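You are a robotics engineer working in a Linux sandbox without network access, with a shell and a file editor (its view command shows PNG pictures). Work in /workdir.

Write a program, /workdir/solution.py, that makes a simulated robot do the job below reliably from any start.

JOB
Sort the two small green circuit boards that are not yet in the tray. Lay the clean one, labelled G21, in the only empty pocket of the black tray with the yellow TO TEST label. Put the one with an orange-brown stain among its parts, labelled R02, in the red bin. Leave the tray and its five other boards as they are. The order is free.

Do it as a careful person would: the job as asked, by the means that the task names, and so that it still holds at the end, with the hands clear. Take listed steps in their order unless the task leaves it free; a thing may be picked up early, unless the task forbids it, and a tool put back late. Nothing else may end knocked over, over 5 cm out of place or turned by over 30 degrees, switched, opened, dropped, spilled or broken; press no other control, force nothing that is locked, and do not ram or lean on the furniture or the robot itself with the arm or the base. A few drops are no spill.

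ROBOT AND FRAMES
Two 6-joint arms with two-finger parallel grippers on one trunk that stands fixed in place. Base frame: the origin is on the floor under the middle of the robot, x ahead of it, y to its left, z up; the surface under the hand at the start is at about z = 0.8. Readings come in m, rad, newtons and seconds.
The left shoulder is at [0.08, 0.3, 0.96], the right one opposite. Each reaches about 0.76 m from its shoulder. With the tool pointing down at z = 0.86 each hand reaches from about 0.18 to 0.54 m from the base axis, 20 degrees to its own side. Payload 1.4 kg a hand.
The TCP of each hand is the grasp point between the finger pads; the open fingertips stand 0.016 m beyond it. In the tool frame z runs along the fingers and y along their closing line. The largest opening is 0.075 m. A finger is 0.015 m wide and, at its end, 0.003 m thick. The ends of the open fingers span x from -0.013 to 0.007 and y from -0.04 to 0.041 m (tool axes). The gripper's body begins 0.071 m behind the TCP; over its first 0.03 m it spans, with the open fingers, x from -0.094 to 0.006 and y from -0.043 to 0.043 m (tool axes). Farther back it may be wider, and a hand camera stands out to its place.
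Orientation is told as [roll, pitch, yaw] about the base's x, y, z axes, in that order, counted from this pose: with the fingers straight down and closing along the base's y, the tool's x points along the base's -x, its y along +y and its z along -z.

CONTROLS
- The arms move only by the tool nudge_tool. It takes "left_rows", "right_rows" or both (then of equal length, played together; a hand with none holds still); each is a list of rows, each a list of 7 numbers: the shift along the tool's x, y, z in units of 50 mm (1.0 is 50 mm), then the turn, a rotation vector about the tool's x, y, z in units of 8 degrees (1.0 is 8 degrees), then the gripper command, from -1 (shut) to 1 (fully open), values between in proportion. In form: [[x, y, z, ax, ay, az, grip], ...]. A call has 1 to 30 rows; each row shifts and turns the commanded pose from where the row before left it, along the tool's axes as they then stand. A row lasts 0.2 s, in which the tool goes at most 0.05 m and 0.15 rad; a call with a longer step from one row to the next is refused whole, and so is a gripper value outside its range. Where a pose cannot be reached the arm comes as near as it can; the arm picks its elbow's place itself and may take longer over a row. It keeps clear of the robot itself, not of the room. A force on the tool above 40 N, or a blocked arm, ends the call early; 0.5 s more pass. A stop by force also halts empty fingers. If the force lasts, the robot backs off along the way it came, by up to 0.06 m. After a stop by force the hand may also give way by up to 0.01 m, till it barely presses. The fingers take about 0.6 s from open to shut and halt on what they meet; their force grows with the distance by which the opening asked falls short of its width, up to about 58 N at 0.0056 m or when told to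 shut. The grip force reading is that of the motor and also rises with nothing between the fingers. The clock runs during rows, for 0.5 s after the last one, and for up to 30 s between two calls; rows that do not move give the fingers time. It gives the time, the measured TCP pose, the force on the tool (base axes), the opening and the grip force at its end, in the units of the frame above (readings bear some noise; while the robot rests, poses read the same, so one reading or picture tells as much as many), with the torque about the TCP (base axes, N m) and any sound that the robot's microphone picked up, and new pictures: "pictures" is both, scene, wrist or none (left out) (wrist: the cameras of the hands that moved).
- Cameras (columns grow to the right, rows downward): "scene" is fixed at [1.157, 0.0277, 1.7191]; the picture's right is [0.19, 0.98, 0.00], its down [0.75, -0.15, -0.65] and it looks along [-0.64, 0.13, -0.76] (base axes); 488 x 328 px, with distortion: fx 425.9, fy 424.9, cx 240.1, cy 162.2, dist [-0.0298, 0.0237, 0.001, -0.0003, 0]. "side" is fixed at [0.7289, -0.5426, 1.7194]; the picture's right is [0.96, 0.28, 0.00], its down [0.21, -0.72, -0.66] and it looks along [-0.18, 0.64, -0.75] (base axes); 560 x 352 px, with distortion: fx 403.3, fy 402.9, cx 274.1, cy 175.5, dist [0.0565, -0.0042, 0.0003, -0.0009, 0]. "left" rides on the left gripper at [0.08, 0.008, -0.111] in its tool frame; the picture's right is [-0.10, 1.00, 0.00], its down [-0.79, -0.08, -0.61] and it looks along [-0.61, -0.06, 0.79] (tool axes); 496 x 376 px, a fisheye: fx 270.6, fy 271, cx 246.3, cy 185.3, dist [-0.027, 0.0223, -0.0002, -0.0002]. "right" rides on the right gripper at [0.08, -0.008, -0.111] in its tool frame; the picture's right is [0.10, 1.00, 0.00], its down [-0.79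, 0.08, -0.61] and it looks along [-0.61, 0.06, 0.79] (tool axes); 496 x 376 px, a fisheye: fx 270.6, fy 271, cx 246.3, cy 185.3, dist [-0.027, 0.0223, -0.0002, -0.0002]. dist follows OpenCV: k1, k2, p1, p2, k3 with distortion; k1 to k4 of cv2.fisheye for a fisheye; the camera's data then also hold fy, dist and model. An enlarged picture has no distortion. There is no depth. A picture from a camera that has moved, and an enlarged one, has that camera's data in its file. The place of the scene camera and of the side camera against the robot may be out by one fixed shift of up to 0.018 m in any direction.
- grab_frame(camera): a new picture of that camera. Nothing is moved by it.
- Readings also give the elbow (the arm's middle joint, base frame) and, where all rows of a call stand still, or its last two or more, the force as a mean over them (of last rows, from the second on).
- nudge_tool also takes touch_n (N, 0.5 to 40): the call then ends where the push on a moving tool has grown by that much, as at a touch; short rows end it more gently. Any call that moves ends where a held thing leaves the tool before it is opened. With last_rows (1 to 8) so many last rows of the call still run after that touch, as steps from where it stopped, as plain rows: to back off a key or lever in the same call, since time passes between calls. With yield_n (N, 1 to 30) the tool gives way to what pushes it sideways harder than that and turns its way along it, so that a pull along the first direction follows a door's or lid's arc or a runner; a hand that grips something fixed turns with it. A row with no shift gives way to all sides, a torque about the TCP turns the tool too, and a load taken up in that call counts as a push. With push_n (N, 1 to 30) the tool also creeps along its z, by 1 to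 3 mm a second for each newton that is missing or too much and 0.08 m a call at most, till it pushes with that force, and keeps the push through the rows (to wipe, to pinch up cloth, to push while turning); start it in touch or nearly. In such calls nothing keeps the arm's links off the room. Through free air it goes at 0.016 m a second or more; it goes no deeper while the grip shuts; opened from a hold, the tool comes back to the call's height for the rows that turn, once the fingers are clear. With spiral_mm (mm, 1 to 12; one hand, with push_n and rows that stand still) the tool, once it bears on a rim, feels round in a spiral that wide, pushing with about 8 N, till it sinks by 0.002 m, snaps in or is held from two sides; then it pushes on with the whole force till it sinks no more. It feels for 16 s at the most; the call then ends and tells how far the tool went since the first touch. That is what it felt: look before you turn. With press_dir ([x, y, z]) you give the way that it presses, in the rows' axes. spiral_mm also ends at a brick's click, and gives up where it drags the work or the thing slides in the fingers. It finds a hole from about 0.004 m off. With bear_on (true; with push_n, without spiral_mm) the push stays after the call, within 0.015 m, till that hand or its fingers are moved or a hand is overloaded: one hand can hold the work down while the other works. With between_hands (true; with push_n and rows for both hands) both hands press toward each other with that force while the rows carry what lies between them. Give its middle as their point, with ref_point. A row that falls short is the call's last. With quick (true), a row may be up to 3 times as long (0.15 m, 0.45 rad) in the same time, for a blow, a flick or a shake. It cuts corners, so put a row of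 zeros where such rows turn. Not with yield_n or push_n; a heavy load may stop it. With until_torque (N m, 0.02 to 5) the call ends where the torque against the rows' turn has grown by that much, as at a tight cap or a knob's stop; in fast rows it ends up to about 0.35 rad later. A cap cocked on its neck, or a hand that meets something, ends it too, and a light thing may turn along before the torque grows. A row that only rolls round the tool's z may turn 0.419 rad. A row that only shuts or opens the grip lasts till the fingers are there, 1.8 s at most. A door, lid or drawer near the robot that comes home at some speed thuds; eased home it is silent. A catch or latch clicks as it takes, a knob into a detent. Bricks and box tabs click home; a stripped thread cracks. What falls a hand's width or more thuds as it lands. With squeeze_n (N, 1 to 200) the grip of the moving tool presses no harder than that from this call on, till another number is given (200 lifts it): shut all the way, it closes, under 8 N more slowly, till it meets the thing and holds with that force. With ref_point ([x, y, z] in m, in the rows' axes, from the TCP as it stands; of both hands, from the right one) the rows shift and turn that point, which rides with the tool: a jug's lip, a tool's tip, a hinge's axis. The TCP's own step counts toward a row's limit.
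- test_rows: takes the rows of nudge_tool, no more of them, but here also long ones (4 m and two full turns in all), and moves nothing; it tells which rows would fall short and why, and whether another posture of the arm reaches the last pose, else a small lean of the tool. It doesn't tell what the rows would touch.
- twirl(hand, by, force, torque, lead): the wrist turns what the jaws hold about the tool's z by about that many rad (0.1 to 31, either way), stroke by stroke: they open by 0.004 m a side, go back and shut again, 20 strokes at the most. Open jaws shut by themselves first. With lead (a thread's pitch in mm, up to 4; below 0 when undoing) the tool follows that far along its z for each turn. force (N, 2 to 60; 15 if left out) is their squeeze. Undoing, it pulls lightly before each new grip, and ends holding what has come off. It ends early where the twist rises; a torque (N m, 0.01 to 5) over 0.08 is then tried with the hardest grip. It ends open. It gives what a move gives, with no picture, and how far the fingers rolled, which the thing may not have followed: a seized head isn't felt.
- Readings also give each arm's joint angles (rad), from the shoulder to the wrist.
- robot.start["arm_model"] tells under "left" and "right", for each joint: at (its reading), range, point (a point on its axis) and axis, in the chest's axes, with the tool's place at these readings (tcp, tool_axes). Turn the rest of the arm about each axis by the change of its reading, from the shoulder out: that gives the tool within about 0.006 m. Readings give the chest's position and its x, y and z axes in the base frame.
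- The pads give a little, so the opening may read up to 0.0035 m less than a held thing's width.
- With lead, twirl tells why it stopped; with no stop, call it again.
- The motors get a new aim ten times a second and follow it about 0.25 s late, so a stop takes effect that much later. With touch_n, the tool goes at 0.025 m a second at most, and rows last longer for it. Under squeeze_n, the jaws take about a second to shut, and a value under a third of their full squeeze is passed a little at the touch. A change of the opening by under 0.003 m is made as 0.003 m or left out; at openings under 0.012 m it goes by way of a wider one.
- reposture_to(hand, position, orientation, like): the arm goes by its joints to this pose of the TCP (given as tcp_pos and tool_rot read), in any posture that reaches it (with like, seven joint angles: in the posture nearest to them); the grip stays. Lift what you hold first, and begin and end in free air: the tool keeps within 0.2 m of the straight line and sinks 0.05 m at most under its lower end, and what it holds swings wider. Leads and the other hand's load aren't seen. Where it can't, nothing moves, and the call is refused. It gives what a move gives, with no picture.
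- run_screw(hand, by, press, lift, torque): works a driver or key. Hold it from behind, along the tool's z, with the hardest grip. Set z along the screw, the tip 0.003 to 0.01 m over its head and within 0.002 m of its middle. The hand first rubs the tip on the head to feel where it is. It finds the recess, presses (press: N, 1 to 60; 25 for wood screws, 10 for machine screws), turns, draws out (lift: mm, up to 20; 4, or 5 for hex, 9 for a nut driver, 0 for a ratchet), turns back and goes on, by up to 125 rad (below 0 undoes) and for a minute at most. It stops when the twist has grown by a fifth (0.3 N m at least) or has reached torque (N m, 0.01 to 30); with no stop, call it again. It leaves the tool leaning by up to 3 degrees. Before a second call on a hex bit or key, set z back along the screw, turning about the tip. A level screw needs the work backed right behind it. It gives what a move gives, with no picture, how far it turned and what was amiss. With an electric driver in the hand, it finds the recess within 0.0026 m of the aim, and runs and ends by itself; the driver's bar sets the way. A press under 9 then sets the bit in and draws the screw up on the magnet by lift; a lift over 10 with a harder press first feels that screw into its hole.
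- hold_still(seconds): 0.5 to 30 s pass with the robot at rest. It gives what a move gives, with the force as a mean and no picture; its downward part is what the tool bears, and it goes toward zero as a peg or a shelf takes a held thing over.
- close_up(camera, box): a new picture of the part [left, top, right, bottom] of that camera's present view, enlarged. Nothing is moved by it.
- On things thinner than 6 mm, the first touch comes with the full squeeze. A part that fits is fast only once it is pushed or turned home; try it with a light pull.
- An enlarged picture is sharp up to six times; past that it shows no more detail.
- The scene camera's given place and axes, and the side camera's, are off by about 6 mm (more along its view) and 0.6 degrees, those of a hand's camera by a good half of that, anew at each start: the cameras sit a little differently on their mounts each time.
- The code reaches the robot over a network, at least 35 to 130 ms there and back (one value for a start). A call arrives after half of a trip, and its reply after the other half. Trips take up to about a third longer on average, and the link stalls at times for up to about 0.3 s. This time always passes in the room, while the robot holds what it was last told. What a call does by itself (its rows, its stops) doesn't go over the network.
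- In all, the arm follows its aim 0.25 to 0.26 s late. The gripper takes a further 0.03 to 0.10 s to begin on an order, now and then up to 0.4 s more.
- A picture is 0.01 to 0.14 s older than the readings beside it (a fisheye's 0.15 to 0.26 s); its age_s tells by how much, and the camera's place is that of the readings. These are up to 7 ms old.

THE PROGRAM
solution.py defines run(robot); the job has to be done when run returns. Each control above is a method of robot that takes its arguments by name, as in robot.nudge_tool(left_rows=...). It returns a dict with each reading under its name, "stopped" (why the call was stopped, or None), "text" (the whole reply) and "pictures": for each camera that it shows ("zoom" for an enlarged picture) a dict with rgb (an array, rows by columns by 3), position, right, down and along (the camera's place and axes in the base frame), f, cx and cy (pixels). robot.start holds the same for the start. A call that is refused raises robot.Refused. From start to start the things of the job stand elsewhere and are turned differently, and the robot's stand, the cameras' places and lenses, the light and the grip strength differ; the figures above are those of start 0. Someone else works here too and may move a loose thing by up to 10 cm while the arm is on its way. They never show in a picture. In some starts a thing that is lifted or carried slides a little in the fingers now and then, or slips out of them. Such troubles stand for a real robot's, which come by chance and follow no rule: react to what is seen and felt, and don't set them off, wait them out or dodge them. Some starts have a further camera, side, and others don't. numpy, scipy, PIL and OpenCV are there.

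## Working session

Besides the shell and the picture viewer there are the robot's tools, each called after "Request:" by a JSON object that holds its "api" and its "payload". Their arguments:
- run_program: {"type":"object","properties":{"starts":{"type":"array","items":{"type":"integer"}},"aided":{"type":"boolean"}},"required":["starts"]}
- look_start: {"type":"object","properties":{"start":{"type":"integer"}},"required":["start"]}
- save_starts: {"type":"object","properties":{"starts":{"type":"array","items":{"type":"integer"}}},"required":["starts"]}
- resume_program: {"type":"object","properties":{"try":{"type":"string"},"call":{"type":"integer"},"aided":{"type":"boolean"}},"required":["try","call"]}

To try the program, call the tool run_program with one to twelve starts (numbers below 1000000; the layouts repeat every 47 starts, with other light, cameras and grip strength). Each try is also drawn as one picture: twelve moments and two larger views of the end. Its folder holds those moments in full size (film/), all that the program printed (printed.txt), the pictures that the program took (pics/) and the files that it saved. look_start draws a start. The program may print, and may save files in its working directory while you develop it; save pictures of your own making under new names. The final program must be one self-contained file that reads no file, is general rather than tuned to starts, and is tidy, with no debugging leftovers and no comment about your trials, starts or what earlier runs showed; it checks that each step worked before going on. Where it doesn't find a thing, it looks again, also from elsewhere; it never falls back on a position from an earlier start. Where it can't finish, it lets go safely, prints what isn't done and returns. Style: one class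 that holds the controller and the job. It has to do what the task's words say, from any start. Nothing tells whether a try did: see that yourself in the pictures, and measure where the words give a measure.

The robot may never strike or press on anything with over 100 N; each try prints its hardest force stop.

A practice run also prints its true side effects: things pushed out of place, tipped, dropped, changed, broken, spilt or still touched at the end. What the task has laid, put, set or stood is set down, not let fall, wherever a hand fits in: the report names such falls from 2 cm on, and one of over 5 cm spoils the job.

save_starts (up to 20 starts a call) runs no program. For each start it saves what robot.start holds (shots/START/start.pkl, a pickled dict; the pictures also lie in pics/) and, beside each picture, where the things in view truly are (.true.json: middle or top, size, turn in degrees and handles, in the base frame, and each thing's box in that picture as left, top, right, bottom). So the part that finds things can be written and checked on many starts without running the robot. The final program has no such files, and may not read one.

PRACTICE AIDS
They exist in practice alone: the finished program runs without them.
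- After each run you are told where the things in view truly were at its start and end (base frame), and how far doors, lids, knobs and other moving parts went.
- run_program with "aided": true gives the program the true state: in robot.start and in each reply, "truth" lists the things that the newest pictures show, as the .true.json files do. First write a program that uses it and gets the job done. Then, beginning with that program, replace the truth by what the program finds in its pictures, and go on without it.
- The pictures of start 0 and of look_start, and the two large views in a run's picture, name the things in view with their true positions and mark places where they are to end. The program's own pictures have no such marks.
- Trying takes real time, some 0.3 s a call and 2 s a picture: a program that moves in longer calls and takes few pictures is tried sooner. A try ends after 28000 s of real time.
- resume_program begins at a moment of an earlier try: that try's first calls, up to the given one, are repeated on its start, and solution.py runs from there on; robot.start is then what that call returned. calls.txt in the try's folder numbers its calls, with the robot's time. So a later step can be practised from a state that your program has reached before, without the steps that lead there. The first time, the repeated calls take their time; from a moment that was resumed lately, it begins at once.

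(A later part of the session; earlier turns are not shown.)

```bash
cd /workdir; sed -n 420,860p dev/sol.py
```

```text
        if 0.2 < share < 0.8:
            board, share = max((board, share), fit_board(picture, board), key=lambda fit: fit[1])
    note('find', share=share)  #DBG
    return board if share > 0.5 else None


def stain_strength(picture, board):
    """How much redder than the rest of the board its reddest patch is."""
    rgb = picture['rgb'].astype(np.float32) + 10
    view, shown = plan_view(picture, np.log(rgb[..., 0] / rgb[..., 1]), board @ pose((0, -.016, 0)), (.022, .021), MM)
    if not shown.any():
        return 0
    return cv2.GaussianBlur((view - np.median(view[shown])) * shown, (0, 0), 4).max()


def lies_in_tray(picture, board):
    """Whether the board has the black tray all round it."""
    view, shown = plan_view(picture, picture['grey'], board, (.04, .052), 2 * MM)
    border = np.ones_like(shown)
    border[3:-3, 3:-3] = False
    return np.percentile(view[border], 70) < 0.84 * np.median(view[8:-8, 8:-8])


def looks_alike(before, after, board):
    """Whether the board's plain end looks the same in both pictures."""
    views = [plan_view(picture, picture['grey'], board @ pose((0, -.02, 0)), (.026, .02), MM)[0].ravel()
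             for picture in (before, after)]
    return np.corrcoef(views)[0, 1] > 0.6


def tray_layout(boards):
    """The tray's pose and the index of its empty cell if the boards fill five of its cells, else None."""
    for first in boards:
        for cell in CELLS:
            places = placed(pose(cell) @ inv(first), [board[:3, 3] for board in boards])
            filled = {i: board for board, place in zip(boards, places) for i in range(len(CELLS))
                      if norm((place - CELLS[i])[:2]) < 0.02 and near(first, board, 1, 15)}
            if len(filled) == len(CELLS) - 1:
                return tray_pose(filled), (set(range(len(CELLS))) - set(filled)).pop()
    return None


def tray_pose(filled):
    return rigid_fit(np.concatenate([CELLS[i] + CORNERS for i in filled]),
                     np.concatenate([placed(board, CORNERS) for board in filled.values()]))


def redness(picture):
    return np.log(cv2.GaussianBlur(picture['rgb'], (0, 0), .6) + 8.) @ (1, -1.5, .5) > 0.27


def bin_outline(picture, frame):
    x, y = BIN_HALF
    faces = [[(i * x, j * y, z) for j in (-1, 1) for z in (0, BIN_TOP)] for i in (-1, 1)]
    faces += [[(i * x, y, z) for i in (-1, 1) for z in (0, BIN_TOP)],
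              [(i * x, j * y, z) for i in (-1, 1) for j in (-1, 1) for z in (0, BIN_LIP)]]
    return painted(picture['rgb'].shape, [project(picture, placed(frame, face)) for face in faces]) > 0


def fit_bin(picture, known=None):
    """The red bin's pose and how clearly its low end shows; None if it is not seen, or still at the known pose."""
    plane = pose((0.6, 0, BENCH + BIN_TOP / 2))
    red = redness(picture)
    view, shown = plan_view(picture, red.astype(np.float32), plane, (.4, .6), 5 * MM)
    _, _, stats, centres = cv2.connectedComponentsWithStats(((view > .5) & shown).astype(np.uint8))
    if len(stats) < 2 or stats[1:, cv2.CC_STAT_AREA].max() < 500:
        return None
    centre = plane[:2, 3] + (centres[1 + stats[1:, cv2.CC_STAT_AREA].argmax()] - np.array(view.shape[::-1]) // 2) * 5 * MM
    weight = np.where(red, 1, -0.4 * (picture['hidden'] == 0)) / red.sum()

    def score(x):
        return weight[bin_outline(picture, pose((x[0], x[1], BENCH), (0, 0, x[2] * 8)))].sum()

    def climbed(x, sizes):
        best = score(x)
        for size in sizes:
            while True:
                trials = x + size * (np.indices((3, 3, 3)).reshape(3, -1).T - 1)
                scores = [score(trial) for trial in trials]
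                if max(scores) <= best:
                    break
                best, x = max(scores), trials[np.argmax(scores)]
        return best, x

    rough = max((climbed(np.r_[centre, yaw / 8], (.016, .008)) for yaw in np.arange(6) * np.pi / 6),
                key=lambda fit: fit[0])[1]
    (best, x), (flipped, _) = sorted((climbed(rough + (0, 0, flip / 8), (.004, .002, .001)) for flip in (0, np.pi)),
                                   key=lambda fit: -fit[0])
    note('bin', best=best, flipped=flipped)  #DBG
    if best < 0.6 or known is not None and best < score((*known[:2, 3], heading(known) / 8)) + 0.1:
        return None
    return pose((x[0], x[1], BENCH), (0, 0, x[2] * 8)), best - flipped


def covered_floor(picture, frame):
    """The area of the bin's floor that shows through its mouth and is not red."""
    corners = [BIN_HALF * (i, j) - np.multiply(0.012, (i, j)) for i in (-1, 1) for j in (-1, 1)]
    floor = placed(frame, [(x, y, BIN_FLOOR) for x, y in corners])
    mouth = placed(frame, [(x, y, BIN_TOP if y > 0 else BIN_LIP) for x, y in corners])
    covered = ~redness(picture) & (picture['hidden'] == 0)
    for outline in (floor, mouth):
        covered &= painted(covered.shape, [project(picture, outline)]) > 0
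    return covered.sum() * (norm(picture['pose'][:3, 3] - frame[:3, 3]) / picture['f']) ** 2


def finger_edges(gap):
    """Points on the fingers' outlines as their own camera sees them, the way out, and the way along."""
    points = []
    for side in (-1, 1):
        for back in np.r_[3:24:3, 29:60:4]:
            slope = 0.177 if back < 26 else 0.419
            out = gap / 2 / MM + np.interp(back, (0, 26, 60), (2.95, 7.55, 21.8))
            points.append([(6, side * out, 15.3 - back), (0, side, slope), (0, side * slope, -1)])
        for back in np.r_[3:46:3]:
            front = np.interp(back, (0, 12, 26, 46), (-4.4, -15.4, -24.7, -37.4))
            points.append([(front, side * gap / 2 / MM, 15.3 - back), (0, -side, 0), (-.93, 0, -1)])
        for out in (1.1, 1.4, 1.7):
            points.append([(6, side * (gap / 2 / MM + out), 16.1), (0, 0, 1), (0, 1, 0)])
    points = np.array(points, float)
    return points[:, 0] * MM, points[:, 1], points[:, 2]


def fit_fingers(picture, gap):
    """How far from their due place the fingers appear (tool axes), and the share of their edges that agree."""
    points, outward, along = finger_edges(gap)
    axes = picture['tool'][:3, :3].T
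    shift = np.zeros(3)
    for reach in (18, 12, 8, 5, 3, 3):
        edges, normal, valid = find_edges(picture, placed(picture['tool'], points + shift), outward @ axes,
                                          along @ axes, reach)

        def misfit(x):
            return ((project(picture, placed(picture['tool'], points + x)) - edges) * normal).sum(1)

        shift = refine(misfit, valid, max(reach / 6, .4), (.005, .005, .005), shift)
    return shift, (valid & (np.abs(misfit(shift)) < 1)).mean()


class BoardSorter:
    """The controller and the job. A step that fails raises RuntimeError; its part of the job then starts afresh."""

    def __init__(self, robot):
        self.robot = robot
        self.state = robot.start
        self.lenses = robot.start['pictures']
        self.fixed = [camera for camera in self.lenses if camera not in HANDS]
        self.random = np.random.default_rng(0)
        self.command = {hand: self.tool(hand) for hand in HANDS}
        self.opening = dict.fromkeys(HANDS, WIDEST)
        self.lag = dict.fromkeys(HANDS, 0)      # how far the joints trailed their command in the last approach
        self.grip = dict.fromkeys(HANDS)
        self.load = dict.fromkeys(HANDS)        # the held board's pose in the tool frame
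        self.mount = {hand: inv(self.tool(hand)) @ camera_pose(self.lenses[hand]) for hand in HANDS}
        self.correction = {camera: np.zeros(3) for camera in self.lenses}
        self.trust = dict.fromkeys(self.lenses, 0.05)
        self.overview = {}                      # each fixed camera's latest picture with the arms out of the way
        self.bins = {}                          # by camera: the bin's pose, and how clearly its low end showed
        self.tray = self.empty_cell = None
        self.tray_lost = True
        self.stained = True                     # which board is being worked on
        self.last_seen = {}                     # by stained or not: where that board last was
        self.front = np.inf                     # the bench is known to reach at least this near

    # ------------------------------------------------------------ moving

    def tool(self, hand):
        turn = Rotation.from_euler('xyz', self.state[hand + '_tool_rot']).as_rotvec()
        return pose(self.state[hand + '_tcp_pos'], turn) @ about('y', np.pi)

    def gap(self, hand):
        return self.state[hand + '_finger_gap']

    def posture(self, hand):
        return joints(hand, self.command[hand])[0]

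    def rows(self, hand, path, pace):
        """Rows that lead from the commanded pose along the joint path, and the pose after each."""
        path = np.r_[[self.posture(hand)], path]
        dense = np.linspace(path[:-1], path[1:], 6, axis=1).reshape(-1, 6)
        tools = links(hand, dense)[2]
        steps = step_between(tools[:-1], tools[1:])
        effort = np.maximum(norm(steps[:, :3], axis=1) / 0.025, norm(steps[:, 3:], axis=1) / 0.11) / pace
        effort = np.r_[0, np.cumsum(effort + 1e-6)]
        marks = np.linspace(0, effort[-1], int(effort[-1]) + 2)[1:]
        tools = links(hand, np.transpose([np.interp(marks, effort, angle) for angle in dense.T]))[2]
        steps = step_between(np.eye(4), inv(np.r_[[self.command[hand]], tools[:-1]]) @ tools)
        jaws = np.full(len(steps), 2 * self.opening[hand] / WIDEST - 1)
        return np.c_[steps[:, :3] / 0.05, steps[:, 3:] / np.radians(8), jaws].tolist(), tools

    def send(self, hand, rows, end):
        self.state = self.robot.nudge_tool(**{hand + '_rows': rows}, squeeze_n=SQUEEZE, pictures='none')
        stop = self.state['stopped'] or ('out of reach' in self.state['text'] and 'out of reach')
        self.command[hand] = self.tool(hand) if stop or not near(self.tool(hand), end, 0.035, 15) else end
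        if self.load[hand] is not None:
            self.last_seen[self.stained] = self.tool(hand) @ self.load[hand]
            if self.gap(hand) < self.grip[hand].width - 0.005:
                self.load[hand] = None
                raise RuntimeError('the board slipped out of the fingers')
        if stop:
            note('stop', text=[l for l in self.state['text'].split('\n') if not l.startswith(('left_', 'right_', 'chest', 'clock'))])  #DBG
            raise RuntimeError(f'the {hand} arm stopped: {stop}')

    def follow(self, hand, path, pace=1):
        rows, tools = self.rows(hand, path, pace)
        for first in range(0, len(rows), 30):
            self.send(hand, rows[first:first + 30], tools[first:first + 30][-1])

    def rise(self, hand, height):
        self.follow(hand, [joints(hand, raised(self.command[hand], height))[0]], 1 if height > 0 else 0.2)

    def approach(self, hand, target):
        """Come down on the target. The soft joints trail their command alike each time they come from one side."""
        if self.tool(hand)[2, 3] < target[2, 3] - 0.003:
            self.rise(hand, target[2, 3] - self.command[hand][2, 3])
        goal = joints(hand, target)[0]
        back = joints(hand, raised(target, 0.008))[0] - goal
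        self.follow(hand, [goal + self.lag[hand] + back + np.where(back < -1e-4, -JOINT_PLAY, JOINT_PLAY)])
        self.follow(hand, [goal + self.lag[hand]], 0.2)
        self.lag[hand] = np.clip(self.posture(hand) - joints(hand, self.tool(hand))[0], -0.04, 0.04)
        note('approach', err=step_between(target, self.tool(hand)), lag=list(np.round(self.lag[hand] * 1e3)))  #DBG

    def set_jaws(self, hand, opening):
        self.opening[hand] = min(opening, WIDEST)
        self.send(hand, [[0] * 6 + [2 * self.opening[hand] / WIDEST - 1]] * 2, self.command[hand])

    # ------------------------------------------------------------ planning

    def bin(self):
        """The bin's pose from all cameras that saw it, and whether it is certain which end is the low one."""
        frames = np.array([frame for frame, _ in self.bins.values()])
        weights = [self.trust[camera] for camera in self.bins]
        yaw = np.angle(np.average(np.exp(2j * heading(frames)), weights=weights)) / 2
        vote = np.cos(heading(frames) - yaw) @ [clarity for _, clarity in self.bins.values()]
        place = np.average(frames[:, :3, 3], 0, weights)
        return pose(place, (0, 0, yaw + np.pi * (vote < 0))), abs(vote) > 0.015

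    def pocket(self):
        return self.tray @ pose(CELLS[self.empty_cell])

    def neighbours(self):
        """The filled cells in the pocket's row and column."""
        return [i for i, cell in enumerate(CELLS) if (cell != CELLS[self.empty_cell]).sum() == 1]

    def tray_distance(self, points):
        return box_distance(points, box(self.tray, (*-TRAY_HALF, -.1), (*TRAY_HALF, 0)))

    def walls(self):
        """What stands up from the bench, as boxes, and the beam that bears the arms."""
        boxes = [box(np.eye(4), (-0.1, -0.43, 0.7), (0.145, 0.43, 0.885))]

        def enclose(frame, half, thickness, tops):
            for (axis, side), top in zip(((1, -1), (1, 1), (0, -1), (0, 1)), tops):
                low, high = -half.copy(), half.copy()
                low[axis], high[axis] = sorted((side * half[axis], side * (half[axis] - thickness)))
                boxes.append(box(frame, (*low, -0.1), (*high, top)))

        if self.bins:
            frame, certain = self.bin()
            enclose(frame, BIN_HALF, 0.007, (BIN_LIP if certain else BIN_TOP, BIN_TOP, BIN_TOP, BIN_TOP))
        if self.tray is not None:
            enclose(self.tray, TRAY_HALF, TRAY_WALL, [TRAY_RIM] * 4)
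            boxes.append(box(np.eye(4), (0.2, -1, 0), (1.2, self.tray[1, 3] - 0.22, SKYLINE)))
        return boxes

    def clearance(self, hand, q, gap, load=None, floor=BENCH):
        """For each posture: the least distance from walls and the other arm, and each ball's height over the ground."""
        centres, radii = body(hand, q, gap, load)
        distance = np.min([box_distance(centres, wall) for wall in self.walls()], 0)
        balls, sizes = self.other_arm(hand)
        if not near(self.command[other(hand)], PARKED[other(hand)], 0.03, 15):
            apart = np.sqrt(np.abs((centres ** 2).sum(-1)[..., None] + (balls ** 2).sum(-1) - 2 * centres @ balls.T))
            distance = np.minimum(distance, (apart - sizes).min(-1) - 0.025)
        height = centres[..., 2] - floor
        if self.tray is not None:
            height = np.minimum(height, self.tray_distance(centres))
        return (distance - radii).min(-1), height - radii

    def other_arm(self, hand):
        hand = other(hand)
        return body(hand, joints(hand, self.tool(hand))[0], self.gap(hand))

    def ways(self, hand, goal):
        """Joint paths to the goal: the shortest one, and those that swing the tool round the vertical."""
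        start, end = self.command[hand], links(hand, goal)[2]
        share = np.linspace(0, 1, 30)
        yield np.linspace(self.posture(hand), goal, len(share))
        pivot = np.eye(4) if self.load[hand] is None else self.load[hand]
        start, end = start @ pivot, end @ pivot
        yaw = heading(end @ inv(start))
        for turn in (yaw, yaw - np.copysign(2 * np.pi, yaw)):
            rest = step_between(moved(start, np.array([0, 0, 0, 0, 0, turn])), end)
            rest[3:] = about('z', -turn)[:3, :3] @ rest[3:]
            tools = moved(moved(start, np.outer(share, rest)), np.outer(share, (0, 0, 0, 0, 0, turn))) @ inv(pivot)
            way = joints(hand, tools)[0]
            if np.abs(np.diff(way, axis=0)).max() < 0.5:
                yield way

    def travel(self, hand, goal, floor=BENCH):
        """Go to the goal posture, no higher than it takes to keep clear of everything."""
        swings, ramp = (0, .05, .1, .17, .25, .35, .5), np.linspace(0, 1, 7)
        paths = np.array([np.r_[lifted(way[0], first * ramp), lifted(way, np.linspace(first, last, len(way))),
                                lifted(way[-1], last * ramp[::-1])]
                          for way in self.ways(hand, goal) for first in swings for last in swings])
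        load = self.load[hand]
        distance, height = self.clearance(hand, paths, self.gap(hand), load, floor)
        room = np.minimum(distance, height.min(-1))
        tools = links(hand, paths)[2]
        length = np.abs(np.diff(paths, axis=1)).max(-1)
        strain = 1 + lack(room, 0.03, 0.005)
        if load is not None:
            board = tools @ load
            strain += (tilt(board) / 0.3) ** 2 + lack(board[..., 0, 3], self.front, 0.02)
        cost = (strain[:, 1:] * length).sum(1)
        safe = (room.min(1) > np.minimum(room[:, [0, -1]].min(1) - 0.004, 0.008)) & (paths >= JOINT_LOW).all((1, 2))
        if not safe.any():
            raise RuntimeError(f'no clear way for the {hand} arm')
        best = np.where(safe, cost, np.inf).argmin()
        note('travel', hand=hand, way=best // 49, swing=(swings[best % 49 // 7], swings[best % 7]), room=room[best].min(), cost=cost[best])  #DBG
        self.follow(hand, paths[best])

    def park(self, hand):
        if not near(self.command[hand], PARKED[hand], 0.02, 10):
            self.travel(hand, joints(hand, PARKED[hand])[0])

    def best_posture(self, hand, centre, spread, cost):
        """Search tool poses round the centre for the posture that costs least."""
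        def total(tools):
            q, reach, room = joints(hand, tools)
            out = np.full(room.shape, np.inf)
            able = (reach > 0) & (room > 0.05)
            out[able] = cost(q[able], tools[able]) + lack(reach[able], 0.015, 0.006) + lack(room[able], 0.15, 0.06)
            return out

        q = self.random.uniform(JOINT_LOW, JOINT_HIGH, (60000, 6))
        q[:, 0] = joints(hand, pose(centre) @ about('y', np.pi))[0][0] + self.random.normal(size=len(q)) * 0.3
        tools = links(hand, q)[2]
        tools = tools[np.argsort(norm(tools[:, :3, 3] - centre, axis=1) / spread + tools[:, 2, 2])[:2500]]
        tools = tools[np.argsort(total(tools))[:24]]
        for size in np.geomspace(0.04, 0.0015, 28):
            steps = self.random.normal(size=(len(tools), 36, 6)) * size * (1, 1, 1, 7, 7, 7)
            steps[:, 0] = 0
            trials = moved(tools[:, None], steps * (self.random.random(steps.shape) < 0.6))
            costs = total(trials)
            order = np.argsort(costs.min(1))[:max(5, len(tools) - 1)]
            tools = trials[order, costs.argmin(1)[order]]
        note('posture', cost=costs.min(), q=joints(hand, tools[0])[0])  #DBG
        return joints(hand, tools[0])[0]

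    def viewpoint(self, hand, points, sizes, distance, floor):
        """A posture from which the hand's camera looks down on the points, with so much room round each."""
        balls, radii = self.other_arm(hand)
        middle = np.average(points, 0)

        def cost(q, tools):
            cameras = tools @ self.mount[hand]
            eyes = cameras[:, :3, 3]
            own, own_radii = body(hand, q, self.gap(hand))
            rays = points - eyes[:, None]
            ranges = norm(rays, axis=-1)
            blocks = np.concatenate([own, np.broadcast_to(balls, own.shape)], 1) - eyes[:, None]
            along = rays @ np.swapaxes(blocks, 1, 2) / ranges[..., None]
            aside = np.sqrt(np.abs((blocks ** 2).sum(-1)[:, None] - along ** 2)) - np.r_[own_radii, radii]
            share = along / ranges[..., None]
            free = np.where((along > 0.04) & (share < 1), aside / np.maximum(share, .05), 1).min(-1)
            x, y, z = np.moveaxis(rays @ cameras[:, :3, :3], -1, 0)
            border = np.minimum(0.85 - np.abs(np.arctan2(x, z)), 0.63 - np.abs(np.arctan2(y, z))) * ranges
            span = norm(eyes - middle, axis=1)
            slant = np.arccos((eyes[:, 2] - middle[2]) / span)
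            apart, height = self.clearance(hand, q, self.gap(hand), floor=floor)
            return (3 * (lack(np.maximum(free, 0), sizes, 0.6 * sizes) + lack(border, sizes, 0.02)).mean(1)
                    + ((span - distance) / 0.1) ** 2 + (slant / 0.5) ** 2
                    + lack(np.minimum(apart, height.min(-1)), 0.035, 0.006))

        return self.best_posture(hand, middle + (0, 0, 0.2), 0.1, cost)

    def grip_costs(self, hand, boards, grips):
        """How awkward each grip is on each board pose; infinite where the arm cannot make it."""
        costs = np.full((len(boards), len(grips)), np.inf)
        for column, grip in enumerate(grips):
            q, reach, room = joints(hand, np.array([raised(boards @ grip.pose, height) for height in (0, HOVER)]))
            reach, room = reach[0], room.min(0)
            sunk = (self.tray_distance(boards[:, :3, 3]) < 0.02) & (grip.width > 0.03)
            able = np.flatnonzero((reach > 0.003) & (room > 0.07) & ~sunk)
            if len(able):
                apart, height = self.clearance(hand, q[:, able], grip.opening)
                apart = np.minimum(apart, height[..., :-2 * len(FINGER)].min(-1)).min(0)
                cost = grip.cost + lack(reach[able], .04, .014) + lack(room[able], .3, .12) + lack(apart, .025, .009)
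                costs[able, column] = np.where(apart > 0.003, cost, np.inf)
        return costs

    def free_places(self, board):
        """Poses in which the board could lie on the bare bench, and how little each one is liked."""
        plane, cell = pose((0.5, 0.05, BENCH + FOOT)), 0.01
        grid = placed(plane, np.stack(np.meshgrid(np.arange(-25, 26), np.arange(-35, 36), 0), -1)[:, :, 0] * cell)
        here = norm(grid[..., :2] - board[:2, 3], axis=-1) < 0.07
        bare = here.copy()
        for picture in self.overview.values():
            view, shown = plan_view(picture, picture['grey'], plane, (.255, .355), cell)
            bare |= shown & (view > 0.8 * np.percentile(view[shown], 70))
        room = cv2.distanceTransform(bare.astype(np.uint8), cv2.DIST_L2, 3) * cell
        for wall in self.walls():
            room = np.minimum(room, box_distance(grid, wall))
        if self.tray is not None:
            room = np.minimum(room, self.tray_distance(grid))
        grid, room = grid[::4, ::4].reshape(-1, 3), room[::4, ::4].ravel()
        cost = lack(room, 0.09, 0.02) + lack(grid[:, 0], self.front + 0.06, 0.03) + norm(grid - board[:3, 3], axis=1) * 4
        usable = (room > 0.06) & (grid[:, 0] > self.front) & (np.abs(grid[:, 1]) < 0.22)
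        yaws = np.radians(np.arange(0, 360, 20))
        places = pose(grid[usable, None], np.outer(yaws, (0, 0, 1))).reshape(-1, 4, 4)
        return places, np.repeat(cost[usable], len(yaws))

    def plan_clean(self, board):
        """The hand and grip to take the clean board with, and a place to lay it first if it needs another grip."""
        seating = np.full(len(GRIPS), np.inf)
        seating[:len(SPEAKER_GRIPS)] = self.grip_costs('right', self.pocket()[None], SPEAKER_GRIPS)[0]
        if seating.min() == np.inf:
            raise RuntimeError('the pocket is out of reach')
        taking = {hand: self.grip_costs(hand, board[None], GRIPS)[0] for hand in HANDS}
        direct = taking['right'] + seating
        plans = [(direct.min(), 'right', GRIPS[direct.argmin()], None)]
        places, dislike = self.free_places(board)
        if direct.min() > seating.min() + REGRIP and len(places):
            laying = {hand: self.grip_costs(hand, places, GRIPS) for hand in HANDS}
            onward = (laying['right'] + seating).min(1) + dislike + REGRIP
            for hand in HANDS:
                further = (laying[hand] + onward[:, None]).min(0)
                onward = np.minimum(onward, (laying[hand] + further).min(1) + dislike + REGRIP)
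            for hand in HANDS:
                total = taking[hand] + laying[hand] + onward[:, None]
                place, grip = np.unravel_index(total.argmin(), total.shape)
                plans.append((total.min(), hand, GRIPS[grip], places[place]))
        cost, hand, grip, place = min(plans, key=lambda plan: plan[0])
        note('plan', costs=[plan[0] for plan in plans], hand=hand, grip=describe(grip), place=place, n=len(places))  #DBG
        if cost == np.inf:
            raise RuntimeError('no grip reaches the clean board')
        return hand, grip, place

    def release_posture(self, hand):
        """The posture that holds the board lowest in the bin, with a clear way in and out."""
        frame, load = self.bin()[0], self.load[hand]
```

```bash
cd /workdir; sed -n 860,1290p dev/sol.py
```

```text
        def cost(q, tools):
            board = tools @ load
            inside = (BIN_HALF - np.abs(placed(inv(frame) @ board, CORNERS)[..., :2])).min((1, 2))
            apart, height = self.clearance(hand, lifted(q, np.linspace(0, BIN_SWING, 6)[:, None]),
                                           self.gap(hand) + LET_GO, load, BENCH + BIN_FLOOR)
            return ((board[:, 2, 3] - BENCH) / 0.012 + (tilt(board) / 0.7) ** 2 + lack(inside, 0.024, 0.004)
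                    + lack(apart.min(0), 0.018, 0.003) + lack(height.min((0, 2)), 0.003, 0.002))

        q = self.best_posture(hand, frame[:3, 3] + (0, 0, 0.08), 0.04, cost)
        board = links(hand, q)[2] @ load
        note('release', z=board[2, 3] - BENCH - BIN_FLOOR - FOOT, tilt=np.degrees(tilt(board)), apart=self.clearance(hand, lifted(q, np.linspace(0, BIN_SWING, 12)), self.gap(hand) + LET_GO, load)[0].min(), inside=(BIN_HALF - np.abs(placed(inv(frame) @ board, CORNERS)[..., :2])).min())  #DBG
        if (np.abs((inv(frame) @ board)[:2, 3]) > BIN_HALF - 0.035).any():
            raise RuntimeError('the bin is out of reach')
        return q

    # ------------------------------------------------------------ seeing

    def eye(self, camera):
        """Where the camera is, corrected by what has been learnt of its mounting."""
        if camera in HANDS:
            return self.tool(camera) @ pose(self.correction[camera]) @ self.mount[camera]
        return pose(self.correction[camera]) @ camera_pose(self.lenses[camera])

    def picture(self, camera, centre=None, radius=0.075):
        """A new picture, of the whole view or enlarged round the centre."""
        if centre is None:
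            raw = self.robot.grab_frame(camera=camera)['pictures'][camera]
        else:
            lens = dict(self.lenses[camera], pose=self.eye(camera))
            size = np.array(lens['rgb'].shape[1::-1])
            pixel, half = project(lens, centre), max(radius * lens['f'] / norm(centre - lens['pose'][:3, 3]), 20)
            corners = np.r_[np.clip(pixel - half, 0, size - 30), np.clip(pixel + half, 30, size)]
            raw = self.robot.close_up(camera=camera, box=corners.astype(int).tolist())['pictures']['zoom']
        grey = np.sqrt(raw['rgb'].astype(np.float32).mean(2))
        picture = dict(raw, pose=self.eye(camera), grey=grey, smooth=cv2.GaussianBlur(grey, (0, 0), .8),
                       hidden=np.zeros(grey.shape, np.uint8))
        if camera in HANDS:
            picture['tool'] = camera_pose(raw) @ inv(self.mount[camera])
            picture['pose'] = picture['tool'] @ pose(self.correction[camera]) @ self.mount[camera]
            picture = behind_fingers(picture, picture['tool'], self.gap(camera))
        return picture

    def look_out(self, hand):
        """A picture by the hand's camera; the fingers in it tell how that camera sits on its mount."""
        picture = self.picture(hand)
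        shift, share = fit_fingers(picture, self.gap(hand))
        note('fingers', hand=hand, share=share, correction=(self.correction[hand] - shift) * 1e3)  #DBG
        if share > max(self.trust[hand], 0.45):
            self.correction[hand] -= shift
            self.trust[hand] = share
            picture['pose'] = picture['tool'] @ pose(self.correction[hand]) @ self.mount[hand]
        return picture

    def look_down(self, hand, centre, half):
        """Hold the hand's camera high over a patch of the bench and take a picture."""
        self.park(other(hand))
        points = np.array([(centre[0] + i * half, centre[1] + j * half, SEAT) for i in (-1, 0, 1) for j in (-1, 0, 1)])
        self.travel(hand, self.viewpoint(hand, points, 0.03, 0.2 + half, SKYLINE),
                    SKYLINE if self.tool(hand)[2, 3] > SKYLINE else BENCH)
        return self.look_out(hand)

    def survey(self):
        """Take in the bench through the fixed cameras, with the arms out of the way."""
        for hand in HANDS:
            self.park(hand)
        self.overview = {camera: self.picture(camera) for camera in self.fixed}
        self.bins = {camera: fit for camera, fit in zip(self.fixed, map(fit_bin, self.overview.values())) if fit} or self.bins
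        for spot in () if self.bins else SCAN:
            hand = 'left' if spot[1] >= 0 else 'right'
            fit = fit_bin(self.look_down(hand, spot, 0.1))
            if fit:
                self.bins = {hand: fit}
                break

    def sightings(self, camera, picture, plane, half, wanted):
        """The boards in the picture that pass the test, each confirmed in an enlarged picture."""
        for score, guess in search_boards(picture, plane, half, cell=2.5 * MM, count=9):
            if score > 0.58 and wanted(picture, guess):
                close = self.picture(camera, guess[:3, 3])
                board = find_board(close, guess, 0.012, 18)
                if board is not None:
                    yield close, board

    def levelled(self, picture, board):
        """Undo the error in the hand's attitude that makes a level thing appear tilted."""
        turn = np.cross(board[:3, 2], (0, 0, 1))
        return moved(picture['tool'], np.r_[0, 0, 0, turn]) @ inv(picture['tool']) @ board

    def find_tray(self):
        """Find the tray by its five boards, and with them the empty pocket."""
        seen = [onto_height(picture, board, SEAT)[:2, 3] for picture in self.overview.values()
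                for score, board in search_boards(picture, *WORKSPACE, cell=2.5 * MM, count=9)
                if score > 0.75 and lies_in_tray(picture, board)]
        spots = [np.mean(seen, 0)] * bool(seen) + list(SCAN[::-1])
        for _ in range(len(spots) + 2):
            if not spots:
                break
            spot = spots.pop(0)
            hand = 'right' if spot[1] < 0.1 else 'left'
            picture = self.look_down(hand, spot, 0.1)
            boards = [board for _, board in self.sightings(hand, picture, pose((*spot, SEAT)), (.2, .2), lies_in_tray)]
            layout = tray_layout(boards)
            note('tray', spot=spot, n=len(boards), layout=layout and layout[0], cell=layout and layout[1])  #DBG
            if layout:
                self.tray, self.empty_cell = level(self.levelled(picture, layout[0]), SEAT), layout[1]
                note('tray', tray=self.tray, z=self.levelled(picture, layout[0])[2, 3], error=against('small board tray', self.tray))  #DBG
                self.tray_lost = False
                self.front = min(self.front, self.tray[0, 3] - TRAY_HALF[0] + 0.04)
                return
            if boards:
                spots.insert(0, np.mean([board[:2, 3] for board in boards], 0))
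        raise RuntimeError('the tray with its five boards is not to be seen')

    def belongs_to_tray(self, board):
        return self.tray is not None and any(near(level(board, SEAT), self.tray @ pose(cell), 0.028, 15)
                                             for i, cell in enumerate(CELLS) if i != self.empty_cell)

    def spot_from_afar(self, camera, picture, stained):
        """Where a fixed camera sees the stained or the clean board on the bench, or None."""
        def wanted(view, board):
            return not lies_in_tray(view, board) and (stain_strength(view, board) > (0.03 if stained else 0.08)) == stained

        for close, board in self.sightings(camera, picture, *WORKSPACE, wanted):
            note('afar', camera=camera, stain=stain_strength(close, board))  #DBG
            if (stain_strength(close, board) > STAIN) == stained:
                return onto_height(close, board, BENCH + FOOT + (0 if stained else 3 * MM))
        return None

    def locate(self, stained):
        """Find the stained or the clean board, and correct the fixed cameras by where it truly lies."""
        rough = {camera: self.spot_from_afar(camera, picture, stained) for camera, picture in self.overview.items()}
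        rough = {camera: board for camera, board in rough.items() if board is not None}
        spots = [(np.mean([board[:2, 3] for board in rough.values()], 0), 0.035)] if rough else []
        spots += [(self.last_seen[stained][:2, 3], 0.06)] if stained in self.last_seen else []
        for spot, half in spots + [(spot, 0.1) for spot in SCAN]:
            hand = 'left' if spot[1] > (-0.1 if stained else 0.03) else 'right'
            picture = self.look_down(hand, spot, half)
            for close, board in self.sightings(hand, picture, pose((*spot, BENCH + 0.015)), (.18, .18),
                                               lambda _, guess: not self.belongs_to_tray(guess)):
                note('close', stain=stain_strength(close, board), board=board)  #DBG
                if (stain_strength(close, board) > STAIN) == stained:
                    if tilt(board) < np.radians(8):
                        board = self.levelled(close, board)
                        self.anchor(rough, board)
                    note('located', board=board, error=against('circuit board', board), bin=against('reject bin', self.bin()[0]))  #DBG
                    self.last_seen[stained] = board
                    return board
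        raise RuntimeError('the board is not to be seen')

    def anchor(self, rough, board):
        """Shift the fixed cameras so that they see the board where the hand's camera does."""
        for camera, seen in rough.items():
            again = None if self.trust[camera] == 1 else find_board(self.picture(camera, seen[:3, 3]), seen, 0.012, 9)
            if again is not None and near(level(board, seen[2, 3]), seen, 0.07, 8):
                shift = pose((*(board - seen)[:2, 3], 0))
                note('anchor', camera=camera, shift=shift[:2, 3] * 1e3)  #DBG
                self.correction[camera] += shift[:3, 3]
                self.trust[camera] = 1
                self.overview[camera]['pose'] = self.eye(camera)
                if camera in self.bins:
                    self.bins[camera] = (shift @ self.bins[camera][0], self.bins[camera][1])

    def see_board(self, hand, guess, distance=0.015):
        """The board close to the hand, as that hand's camera sees it."""
        picture = self.picture(hand, guess[:3, 3], 0.06 + distance)
        board = find_board(picture, guess, distance, 12)
        if board is None:
            raise RuntimeError('the board is not where it was')
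        return self.tool(hand) @ inv(picture['tool']) @ board

    def bin_has_moved(self, hand):
        """Look past the arm whether the bin still stands where it did, and if not, take in its new pose."""
        arm = body(hand, self.posture(hand), self.gap(hand), self.load[hand])
        fits = {camera: fit_bin(behind_balls(self.picture(camera), *arm), self.bins[camera][0])
                for camera in self.fixed if camera in self.bins}
        fits = {camera: fit for camera, fit in fits.items() if fit}
        self.bins = fits or self.bins
        return bool(fits)

    def bin_holds_board(self):
        """Whether something lies in the bin, by the latest survey or else by a look from above."""
        note('covered', area={c: covered_floor(p, self.bins[c][0]) * 1e6 for c, p in self.overview.items() if c in self.bins})  #DBG
        if any(covered_floor(picture, self.bins[camera][0]) > BOARD_AREA / 5
               for camera, picture in self.overview.items() if camera in self.bins):
            return True
        frame = self.bin()[0]
        self.look_down('left', frame[:2, 3], 0.07)
        picture = self.picture('left', frame[:3, 3] + (0, 0, BIN_TOP / 2), 0.19)
        fit = fit_bin(picture)
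        note('covered', area=fit and covered_floor(picture, fit[0]) * 1e6)  #DBG
        return fit is not None and covered_floor(picture, fit[0]) > BOARD_AREA / 5

    def tray_picture(self):
        return self.picture('left', placed(self.tray, [CELLS[self.empty_cell] * .3])[0], 0.16)

    def read_pocket(self):
        """The pocket's pose as the watching hand's camera has it, from the boards in line with it."""
        picture = self.tray_picture()
        boards = {}
        for i in self.neighbours():
            guess = search_boards(picture, self.tray @ pose(CELLS[i]), (0.035, 0.035), 9)[0][1]
            boards[i] = find_board(self.picture('left', guess[:3, 3], 0.065), guess, 0.008, 9)
        if any(board is None for board in boards.values()):
            self.tray_lost = True
            raise RuntimeError('the tray is not where it was')
        tray = tray_pose(boards)
        note('cells', rest={i: step_between(pose(CELLS[i]), inv(tray) @ b) for i, b in boards.items()}, off=step_between(self.tray, tray))  #DBG
        return tray @ pose(CELLS[self.empty_cell]), picture, list(boards.values())

    # ------------------------------------------------------------ handling

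    def pick(self, hand, board, grip):
        """Bring the fingers round the board by sight, close them, and lift it."""
        self.park(other(hand))
        self.set_jaws(hand, grip.opening)
        self.travel(hand, joints(hand, raised(board @ grip.pose, HOVER))[0])
        if self.trust[hand] < 0.8:
            self.look_out(hand)
        board, height = self.see_board(hand, board, 0.03), np.inf
        for _ in range(8):
            target = board @ grip.pose
            error = step_between(target, self.tool(hand))
            height, before = error[:3] @ board[:3, 2], height
            note('pick', error=error, height=height * 1e3, true=true_board(self.tool(hand)))  #DBG
            centred = (abs(error[:3] @ target[:3, 1]) < (grip.opening - grip.width) / 2 - 0.003
                       and norm(error[:2]) < 0.006 and norm(error[3:]) < np.radians(4))
            if centred and (height < 1.3 * MM or before - 0.5 * MM < height < 3 * MM):
                break
            if centred and height < 0.018:
                self.rise(hand, -height - 0.003)
            else:
                self.approach(hand, raised(target, 0.013))
            board = self.see_board(hand, board)
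        else:
            raise RuntimeError('the fingers do not come to lie round the board')
        self.set_jaws(hand, 0)
        note('closed', gap=self.gap(hand) * 1e3, force=self.state[hand + '_grasp_force'])  #DBG
        if not -0.004 < self.gap(hand) - grip.width < 0.005:
            raise RuntimeError('the fingers missed the board')
        self.grip[hand], self.load[hand] = grip, inv(self.tool(hand)) @ board
        self.rise(hand, HOVER)
        self.check_load(hand)

    def check_load(self, hand):
        """Measure how the board lies in the fingers."""
        board = self.see_board(hand, self.tool(hand) @ self.load[hand])
        self.load[hand] = inv(self.tool(hand)) @ board
        note('load', off=step_between(np.eye(4), self.grip[hand].pose @ self.load[hand]), gap=self.gap(hand) * 1e3)  #DBG

    def let_go(self, hand, play=LET_GO):
        self.load[hand] = None
        self.set_jaws(hand, self.gap(hand) + play)

    def lay_down(self, hand, place):
        """Set the held board down on the bench."""
        self.travel(hand, joints(hand, raised(place @ inv(self.load[hand]), HOVER))[0])
        self.attempt(lambda: self.check_load(hand))
        self.approach(hand, raised(place @ inv(self.load[hand]), 0.015))
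        self.rise(hand, place[2, 3] - (self.tool(hand) @ self.load[hand])[2, 3] - 0.002)
        self.let_go(hand)
        self.rise(hand, HOVER)

    def watch_pocket(self):
        """Put the left hand's camera where it sees the pocket and the boards in line with it."""
        chips = [placed(raised(self.pocket(), height), np.c_[CHIPS[:, :2], CHIPS[:, 4]]) for height in (0, HOVER)]
        points = np.concatenate([*chips, placed(self.tray, CELLS[self.neighbours()])])
        sizes = np.r_[[0.012] * 2 * len(CHIPS), [0.035] * 3]
        self.travel('left', self.viewpoint('left', points, sizes, 0.22, BENCH + 0.06))

    def sight_load(self, pocket, aim):
        """Where the right arm's readings put the pocket, by how the left hand's camera sees the held board over it."""
        tool = pocket @ inv(aim) @ self.tool('right')
        guess = tool @ self.load['right']
        picture = behind_fingers(self.picture('left', guess[:3, 3], 0.07), tool, self.gap('right'), 8)
        board = find_board(picture, guess, 0.02, 12)
        if board is None:
            raise RuntimeError('the held board is not to be seen over the pocket')
        note('sight', offset=step_between(np.eye(4), inv(pocket) @ board), true=true_board(self.tool('right'), 'feed tray free pocket'))  #DBG
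        return self.tool('right') @ self.load['right'] @ inv(board) @ pocket

    def offsets(self, aim):
        """How far the held board's corners are from their places: the most sideways, and the most upward."""
        corners = placed(inv(aim) @ self.tool('right') @ self.load['right'], CORNERS) - CORNERS
        return np.abs(corners[:, :2]).max(), corners[:, 2].max()

    def insert(self):
        """Line the board up just over the pocket as the left hand's camera guides it, lower it in, and let go."""
        hand, aim = 'right', self.pocket()
        self.travel(hand, joints(hand, raised(aim @ inv(self.load[hand]), HOVER))[0])
        self.check_load(hand)
        self.watch_pocket()
        for _ in range(4):
            pocket, picture, neighbours = self.read_pocket()
            aim = self.sight_load(pocket, aim)
            for step, height in enumerate([0.025] + [0.012] * 6):
                self.approach(hand, aim @ pose((0, 0, height)) @ inv(self.load[hand]))
                aim = moved(aim, step_between(aim, self.sight_load(pocket, aim)) * (0.6 if step else 1))
                note('lined', offsets=np.array(self.offsets(aim)) * 1e3, aim=aim)  #DBG
                if step and self.offsets(aim)[0] < (1 + 0.2 * step) * MM:
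                    break
            latest = self.tray_picture()
            if any(looks_alike(picture, latest, board) for board in neighbours):
                self.rise(hand, aim[2, 3] - (self.tool(hand) @ self.load[hand])[2, 3])
                aside, above = self.offsets(self.sight_load(pocket, aim))
                note('down', aside=aside * 1e3, above=above * 1e3, lead=step_between(self.tool(hand), self.command[hand]))  #DBG
                if aside < 3.5 * MM and above < 4.5 * MM:
                    self.let_go(hand, 0.005)
                    self.rise(hand, HOVER)
                    return
            self.rise(hand, aim[2, 3] + HOVER - (self.command[hand] @ self.load[hand])[2, 3])
            self.check_load(hand)
        raise RuntimeError('the board does not go into the pocket')

    def is_seated(self):
        """Whether the watching hand's camera sees the board lie flat in the pocket."""
        pocket = self.read_pocket()[0]
        board = find_board(self.picture('left', pocket[:3, 3], 0.07), pocket, 0.015, 12)
        if board is None:
            return False
        corners = np.abs(placed(inv(pocket) @ board, CORNERS) - CORNERS)
        note('seated', offset=step_between(np.eye(4), inv(pocket) @ board), worst=corners.max(0) * 1e3, true=true_board(board, 'feed tray free pocket'))  #DBG
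        return corners[:, :2].max() < 4.5 * MM and corners[:, 2].max() < 3.5 * MM

    def clear_hands(self):
        """Set down whatever is held, and take both hands away."""
        for hand in HANDS:
            if self.load[hand] is None and self.opening[hand] == 0:
                self.let_go(hand)
            if self.tool(hand)[2, 3] < SEAT + HOVER:
                self.rise(hand, HOVER)
        for hand in HANDS:
            if self.load[hand] is not None:
                self.park(other(hand))
                self.overview = {camera: self.picture(camera) for camera in self.fixed}
                places, cost = self.free_places(self.tool(hand) @ self.load[hand])
                cost += self.grip_costs(hand, places, [self.grip[hand]])[:, 0]
                self.lay_down(hand, places[cost.argmin()])
        for hand in HANDS:
            self.park(hand)
            if self.opening[hand] < WIDEST:
                self.set_jaws(hand, WIDEST)

    # ------------------------------------------------------------ the job

    def enter_bin(self, hand):
        """Lower the held board into the bin, and start again whenever the bin turns out to have been moved."""
        for _ in range(3):
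            posture = self.release_posture(hand)
            self.travel(hand, lifted(posture, BIN_SWING))
            for swing in (BIN_SWING / 2, 0, None):
                if self.bin_has_moved(hand):
                    break
                if swing is None:
                    return posture
                self.follow(hand, [lifted(posture, swing)], 0.6)
            self.follow(hand, [lifted(posture, BIN_SWING)])
        raise RuntimeError('the bin does not stay in place')

    def discard_stained(self):
        """One go at putting the stained board in the bin; tells whether it is there."""
        if True in self.last_seen and self.bin_holds_board():
            return True
        board = self.locate(True)
        self.front = min(self.front, board[0, 3])
        costs = {hand: self.grip_costs(hand, board[None], GRIPS)[0] for hand in HANDS}
        hand = 'left' if costs['left'].min() < np.inf else 'right'
        note('grip', hand=hand, cost=costs[hand].min(), grip=describe(GRIPS[costs[hand].argmin()]))  #DBG
        if costs[hand].min() == np.inf:
            raise RuntimeError('no grip reaches the stained board')
        self.pick(hand, board, GRIPS[costs[hand].argmin()])
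        posture = self.enter_bin(hand)
        note('released', true=true_board(self.tool(hand), 'reject bin'), lead=step_between(self.tool(hand), self.command[hand]))  #DBG
        self.let_go(hand)
        self.follow(hand, [lifted(posture, BIN_SWING)])
        self.survey()
        return self.bin_holds_board()

    def seat_clean(self):
        """One go at the clean board: into the pocket, or to where it can be gripped for that; tells whether it is in."""
        board = self.locate(False)
        if near(level(board, SEAT), self.pocket(), 0.015, 10):
            self.park('right')
            self.watch_pocket()
            if self.is_seated():
                return True
        hand, grip, place = self.plan_clean(board)
        self.pick(hand, board, grip)
        if place is not None:
            self.lay_down(hand, place)
            return False
        self.insert()
        self.park(hand)
        return self.is_seated()

    def attempt(self, step):
        try:
            return step()
        except (RuntimeError, self.robot.Refused) as trouble:
            print(f'Trouble: {trouble}.')
            return False

    def work_on(self, stained):
        self.stained = stained
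        self.survey()
        if self.tray_lost:
            self.find_tray()
        return self.discard_stained() if stained else self.seat_clean()

    def run(self):
        for hand in HANDS:
            self.attempt(lambda: self.follow(hand, [lifted(self.posture(hand), 0.3)]))
        for stained, job in ((True, 'The stained board is not in the red bin.'),
                             (False, 'The clean board is not in its pocket.')):
            for _ in range(8):
                done = self.attempt(lambda: self.work_on(stained))
                self.attempt(self.clear_hands)
                if done:
                    break
            else:
                print('Not done:', job)


def run(robot):
    BoardSorter(robot).run()
```

```bash
cd /workdir/dev; cat build.py ed.py nt.sh replay.py pv.py r1.py; cat off.py; ls; ls ../runs
```

```text
import sys,re
src=open('/workdir/dev/sol.py').read()
if len(sys.argv)>1 and sys.argv[1]=='final':
    src=''.join(l for l in src.splitlines(True) if not l.rstrip().endswith('#DBG'))
else:
    src+='\n\n'+open('/workdir/dev/tail.py').read()
open('/workdir/solution.py','w').write(src); compile(src,'solution.py','exec'); print(len(src.splitlines()),'lines')
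import re
s=open('/workdir/dev/sol.py').read()
def rep(a,b,n=1):
    global s
    assert s.count(a)==n,(s.count(a),a)
    s=s.replace(a,b)
def repfun(name,new,indent='    '):
    global s
    m=re.search(r'^'+indent+r'def '+name+r'\(.*?(?=^\n+'+indent+r'(def |# -|class |[A-Z_]+[, ])|^\n\ndef )',s,re.S|re.M)
    assert m,name
    s=s[:m.start()]+new.lstrip('\n')+s[m.end():]
def done():
    compile(s,'sol.py','exec'); open('/workdir/dev/sol.py','w').write(s)
    import os; os.system('python /workdir/dev/build.py')
#!/bin/bash
# condensed notes of a run
grep -v -e ' find ' -e ' bin best' -e ' afar ' -e ' anchor ' -e ' posture ' -e ' close stain' ${2:+-e "$2"} /workdir/runs/$1/notes.txt | cut -c1-230
"""Replay a logged try with that try's own solution.py up to a call; gives the sorter in that state."""
import pickle,types,os,numpy as np
class Stop(BaseException): pass
def replay(run,upto):
    L=pickle.load(open(f'/workdir/runs/{run}/log.pkl','rb'))
    src=open(f'/workdir/runs/{run}/solution.py').read().split('import pickle as _pickle')[0]
    M=types.ModuleType('m'); M.note=lambda *a,**k:None; M.describe=M.against=M.true_board=lambda *a:None; M.print=lambda *a:None
    exec(src,M.__dict__)
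    class R:
        start=L[0][2]; Refused=KeyError; i=0
        def __getattr__(s,n):
            def f(**k):
                s.i+=1
                if s.i>upto: raise Stop
                assert L[s.i][0]==n,(s.i,n,L[s.i][0]); return L[s.i][2]
            return f
    S=M.BoardSorter(R())
    try: S.run()
    except Stop: pass
    return S,L
def adopt(S):
    import sol
    T=sol.BoardSorter(types.SimpleNamespace(start=S.robot.start,Refused=KeyError))
    T.__dict__.update({k:v for k,v in S.__dict__.items() if k not in('robot','grip')})
    T.grip={h:g and sol.Grip(*g) for h,g in S.grip.items()}
    return T
def saved(run,upto):
    import sol
    f=f'/workdir/dev/state_{run}_{upto}.pkl'
    if not os.path.exists(f):
        T=adopt(replay(run,upto)[0]); pickle.dump(T,open(f,'wb'))
    return pickle.load(open(f,'rb'))
import pickle,sys
from mont import *
# pv.py out size cols run:i,j,k run:...
out,size,cols=sys.argv[1],int(sys.argv[2]),int(sys.argv[3]); ims=[]
for a in sys.argv[4:]:
    run,idx=a.split(':'); L=pickle.load(open(f'/workdir/runs/{run}/log.pkl','rb'))
    for i in map(int,idx.split(',')):
        n,k,o=L[i]
        for c,p in (o.get('pictures') or {}).items():
            im=p['rgb']; f=size/max(im.shape[:2]); ims.append(lab(cv2.resize(im,None,fx=f,fy=f,interpolation=cv2.INTER_AREA),f'{run[-2:]} {i} {k.get("camera",c)}'))
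save(out,montage(ims,cols))
from off import *
from replay import *
def describe(g): return ('speaker' if g.width<.03 else 'edge%.0f:'%(placed(g.pose,[[0,0,.016]])[0,1]*100))+'%+d lean %d'%(round(np.degrees(heading(g.pose@about('y',g.lean)@about('x',np.pi)))),round(np.degrees(g.lean)))
sol.describe=describe
for run,n in (('010_start9',65),('010_start13',66),('010_start18',59)):
    S=saved(run,n); b=S.last_seen[False]
    print(run,b[:3,3],'near parked',{h:near(S.command[h],PARKED[h],.03,15) for h in HANDS})
    for dz in (0,.8075-b[2,3]):
      for h in HANDS:
        c=S.grip_costs(h,raised(b,dz)[None],GRIPS)[0]; print(round(dz,4),h,[(describe(GRIPS[i]),round(c[i],1)) for i in np.argsort(c)[:3] if c[i]<1e9])
    S.state=dict(S.state); 
    for h in HANDS:
        S.command[h]=PARKED[h]
    for h in HANDS:
        c=S.grip_costs(h,b[None],GRIPS)[0]; print('parked',h,[(describe(GRIPS[i]),round(c[i],1)) for i in np.argsort(c)[:3] if c[i]<1e9])
    print('seat',S.grip_costs('right',S.pocket()[None],SPEAKER_GRIPS)[0].min())
import sys,json,time,pickle; sys.path.insert(0,'/workdir/dev')
import sol; from sol import *; from mont import load,montage,lab,save
np.set_printoptions(precision=3,suppress=True,linewidth=170)
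NOTES=[]
sol.note=lambda *a,**k: NOTES.append((a,k))
def prep(raw):
    g=np.sqrt(raw['rgb'].astype(np.float32).mean(2))
    return dict(raw,pose=camera_pose(raw),grey=g,smooth=cv2.GaussianBlur(g,(0,0),.8),hidden=np.zeros(g.shape,np.uint8))
def truth(s):
    T={}
    for c in ('scene','side','left','right'):
        for t in json.load(open(f'/workdir/shots/{s}/pics/000_{c}.true.json'))['things']:
            n=t['name']; c=t.get('centre',t.get('top')); y=np.radians(t.get('yaw',0))
            if n=='circuit board':
                n='clean' if abs(c[2]-.808)<.0012 else 'stained' if c[2]<.807 else 'F%.2f%.2f'%(c[0],c[1]); T[n]=pose((c[0],c[1],c[2]-.0005),(0,0,y))
            elif n=='reject bin': T['bin']=pose((c[0],c[1],.8),(0,0,y))
            elif n=='small board tray': T['tray']=pose((c[0],c[1],SEAT),(0,0,y))
            elif 'pocket' in n: T['pocket']=pose((c[0],c[1],SEAT),(0,0,y))
    return T
V.pkl
__pycache__
base.py
boardtex.npy
build.py
ctl.txt
ed.py
kin.py
lag.py
meas1.py
meas2.py
meas3.py
meas4.py
meas5.py
meas6.py
mont.py
nt.sh
o1.py
o2.py
o3.py
o4.py
o5.py
off.py
p37.pkl
pv.py
r1.py
replay.py
sol.py
sol_v1.py
state_010_start13_66.pkl
state_010_start18_59.pkl
state_010_start9_65.pkl
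t1.py
t2.py
tab.py
tail.py
v1.py
v2.py
v3.py
vis.py
003_start0
004_start0
005_start3
006_start3
007_start2
008_start3
009_start2
009_start3
010_start0
010_start1
010_start13
010_start18
010_start20
010_start9
```

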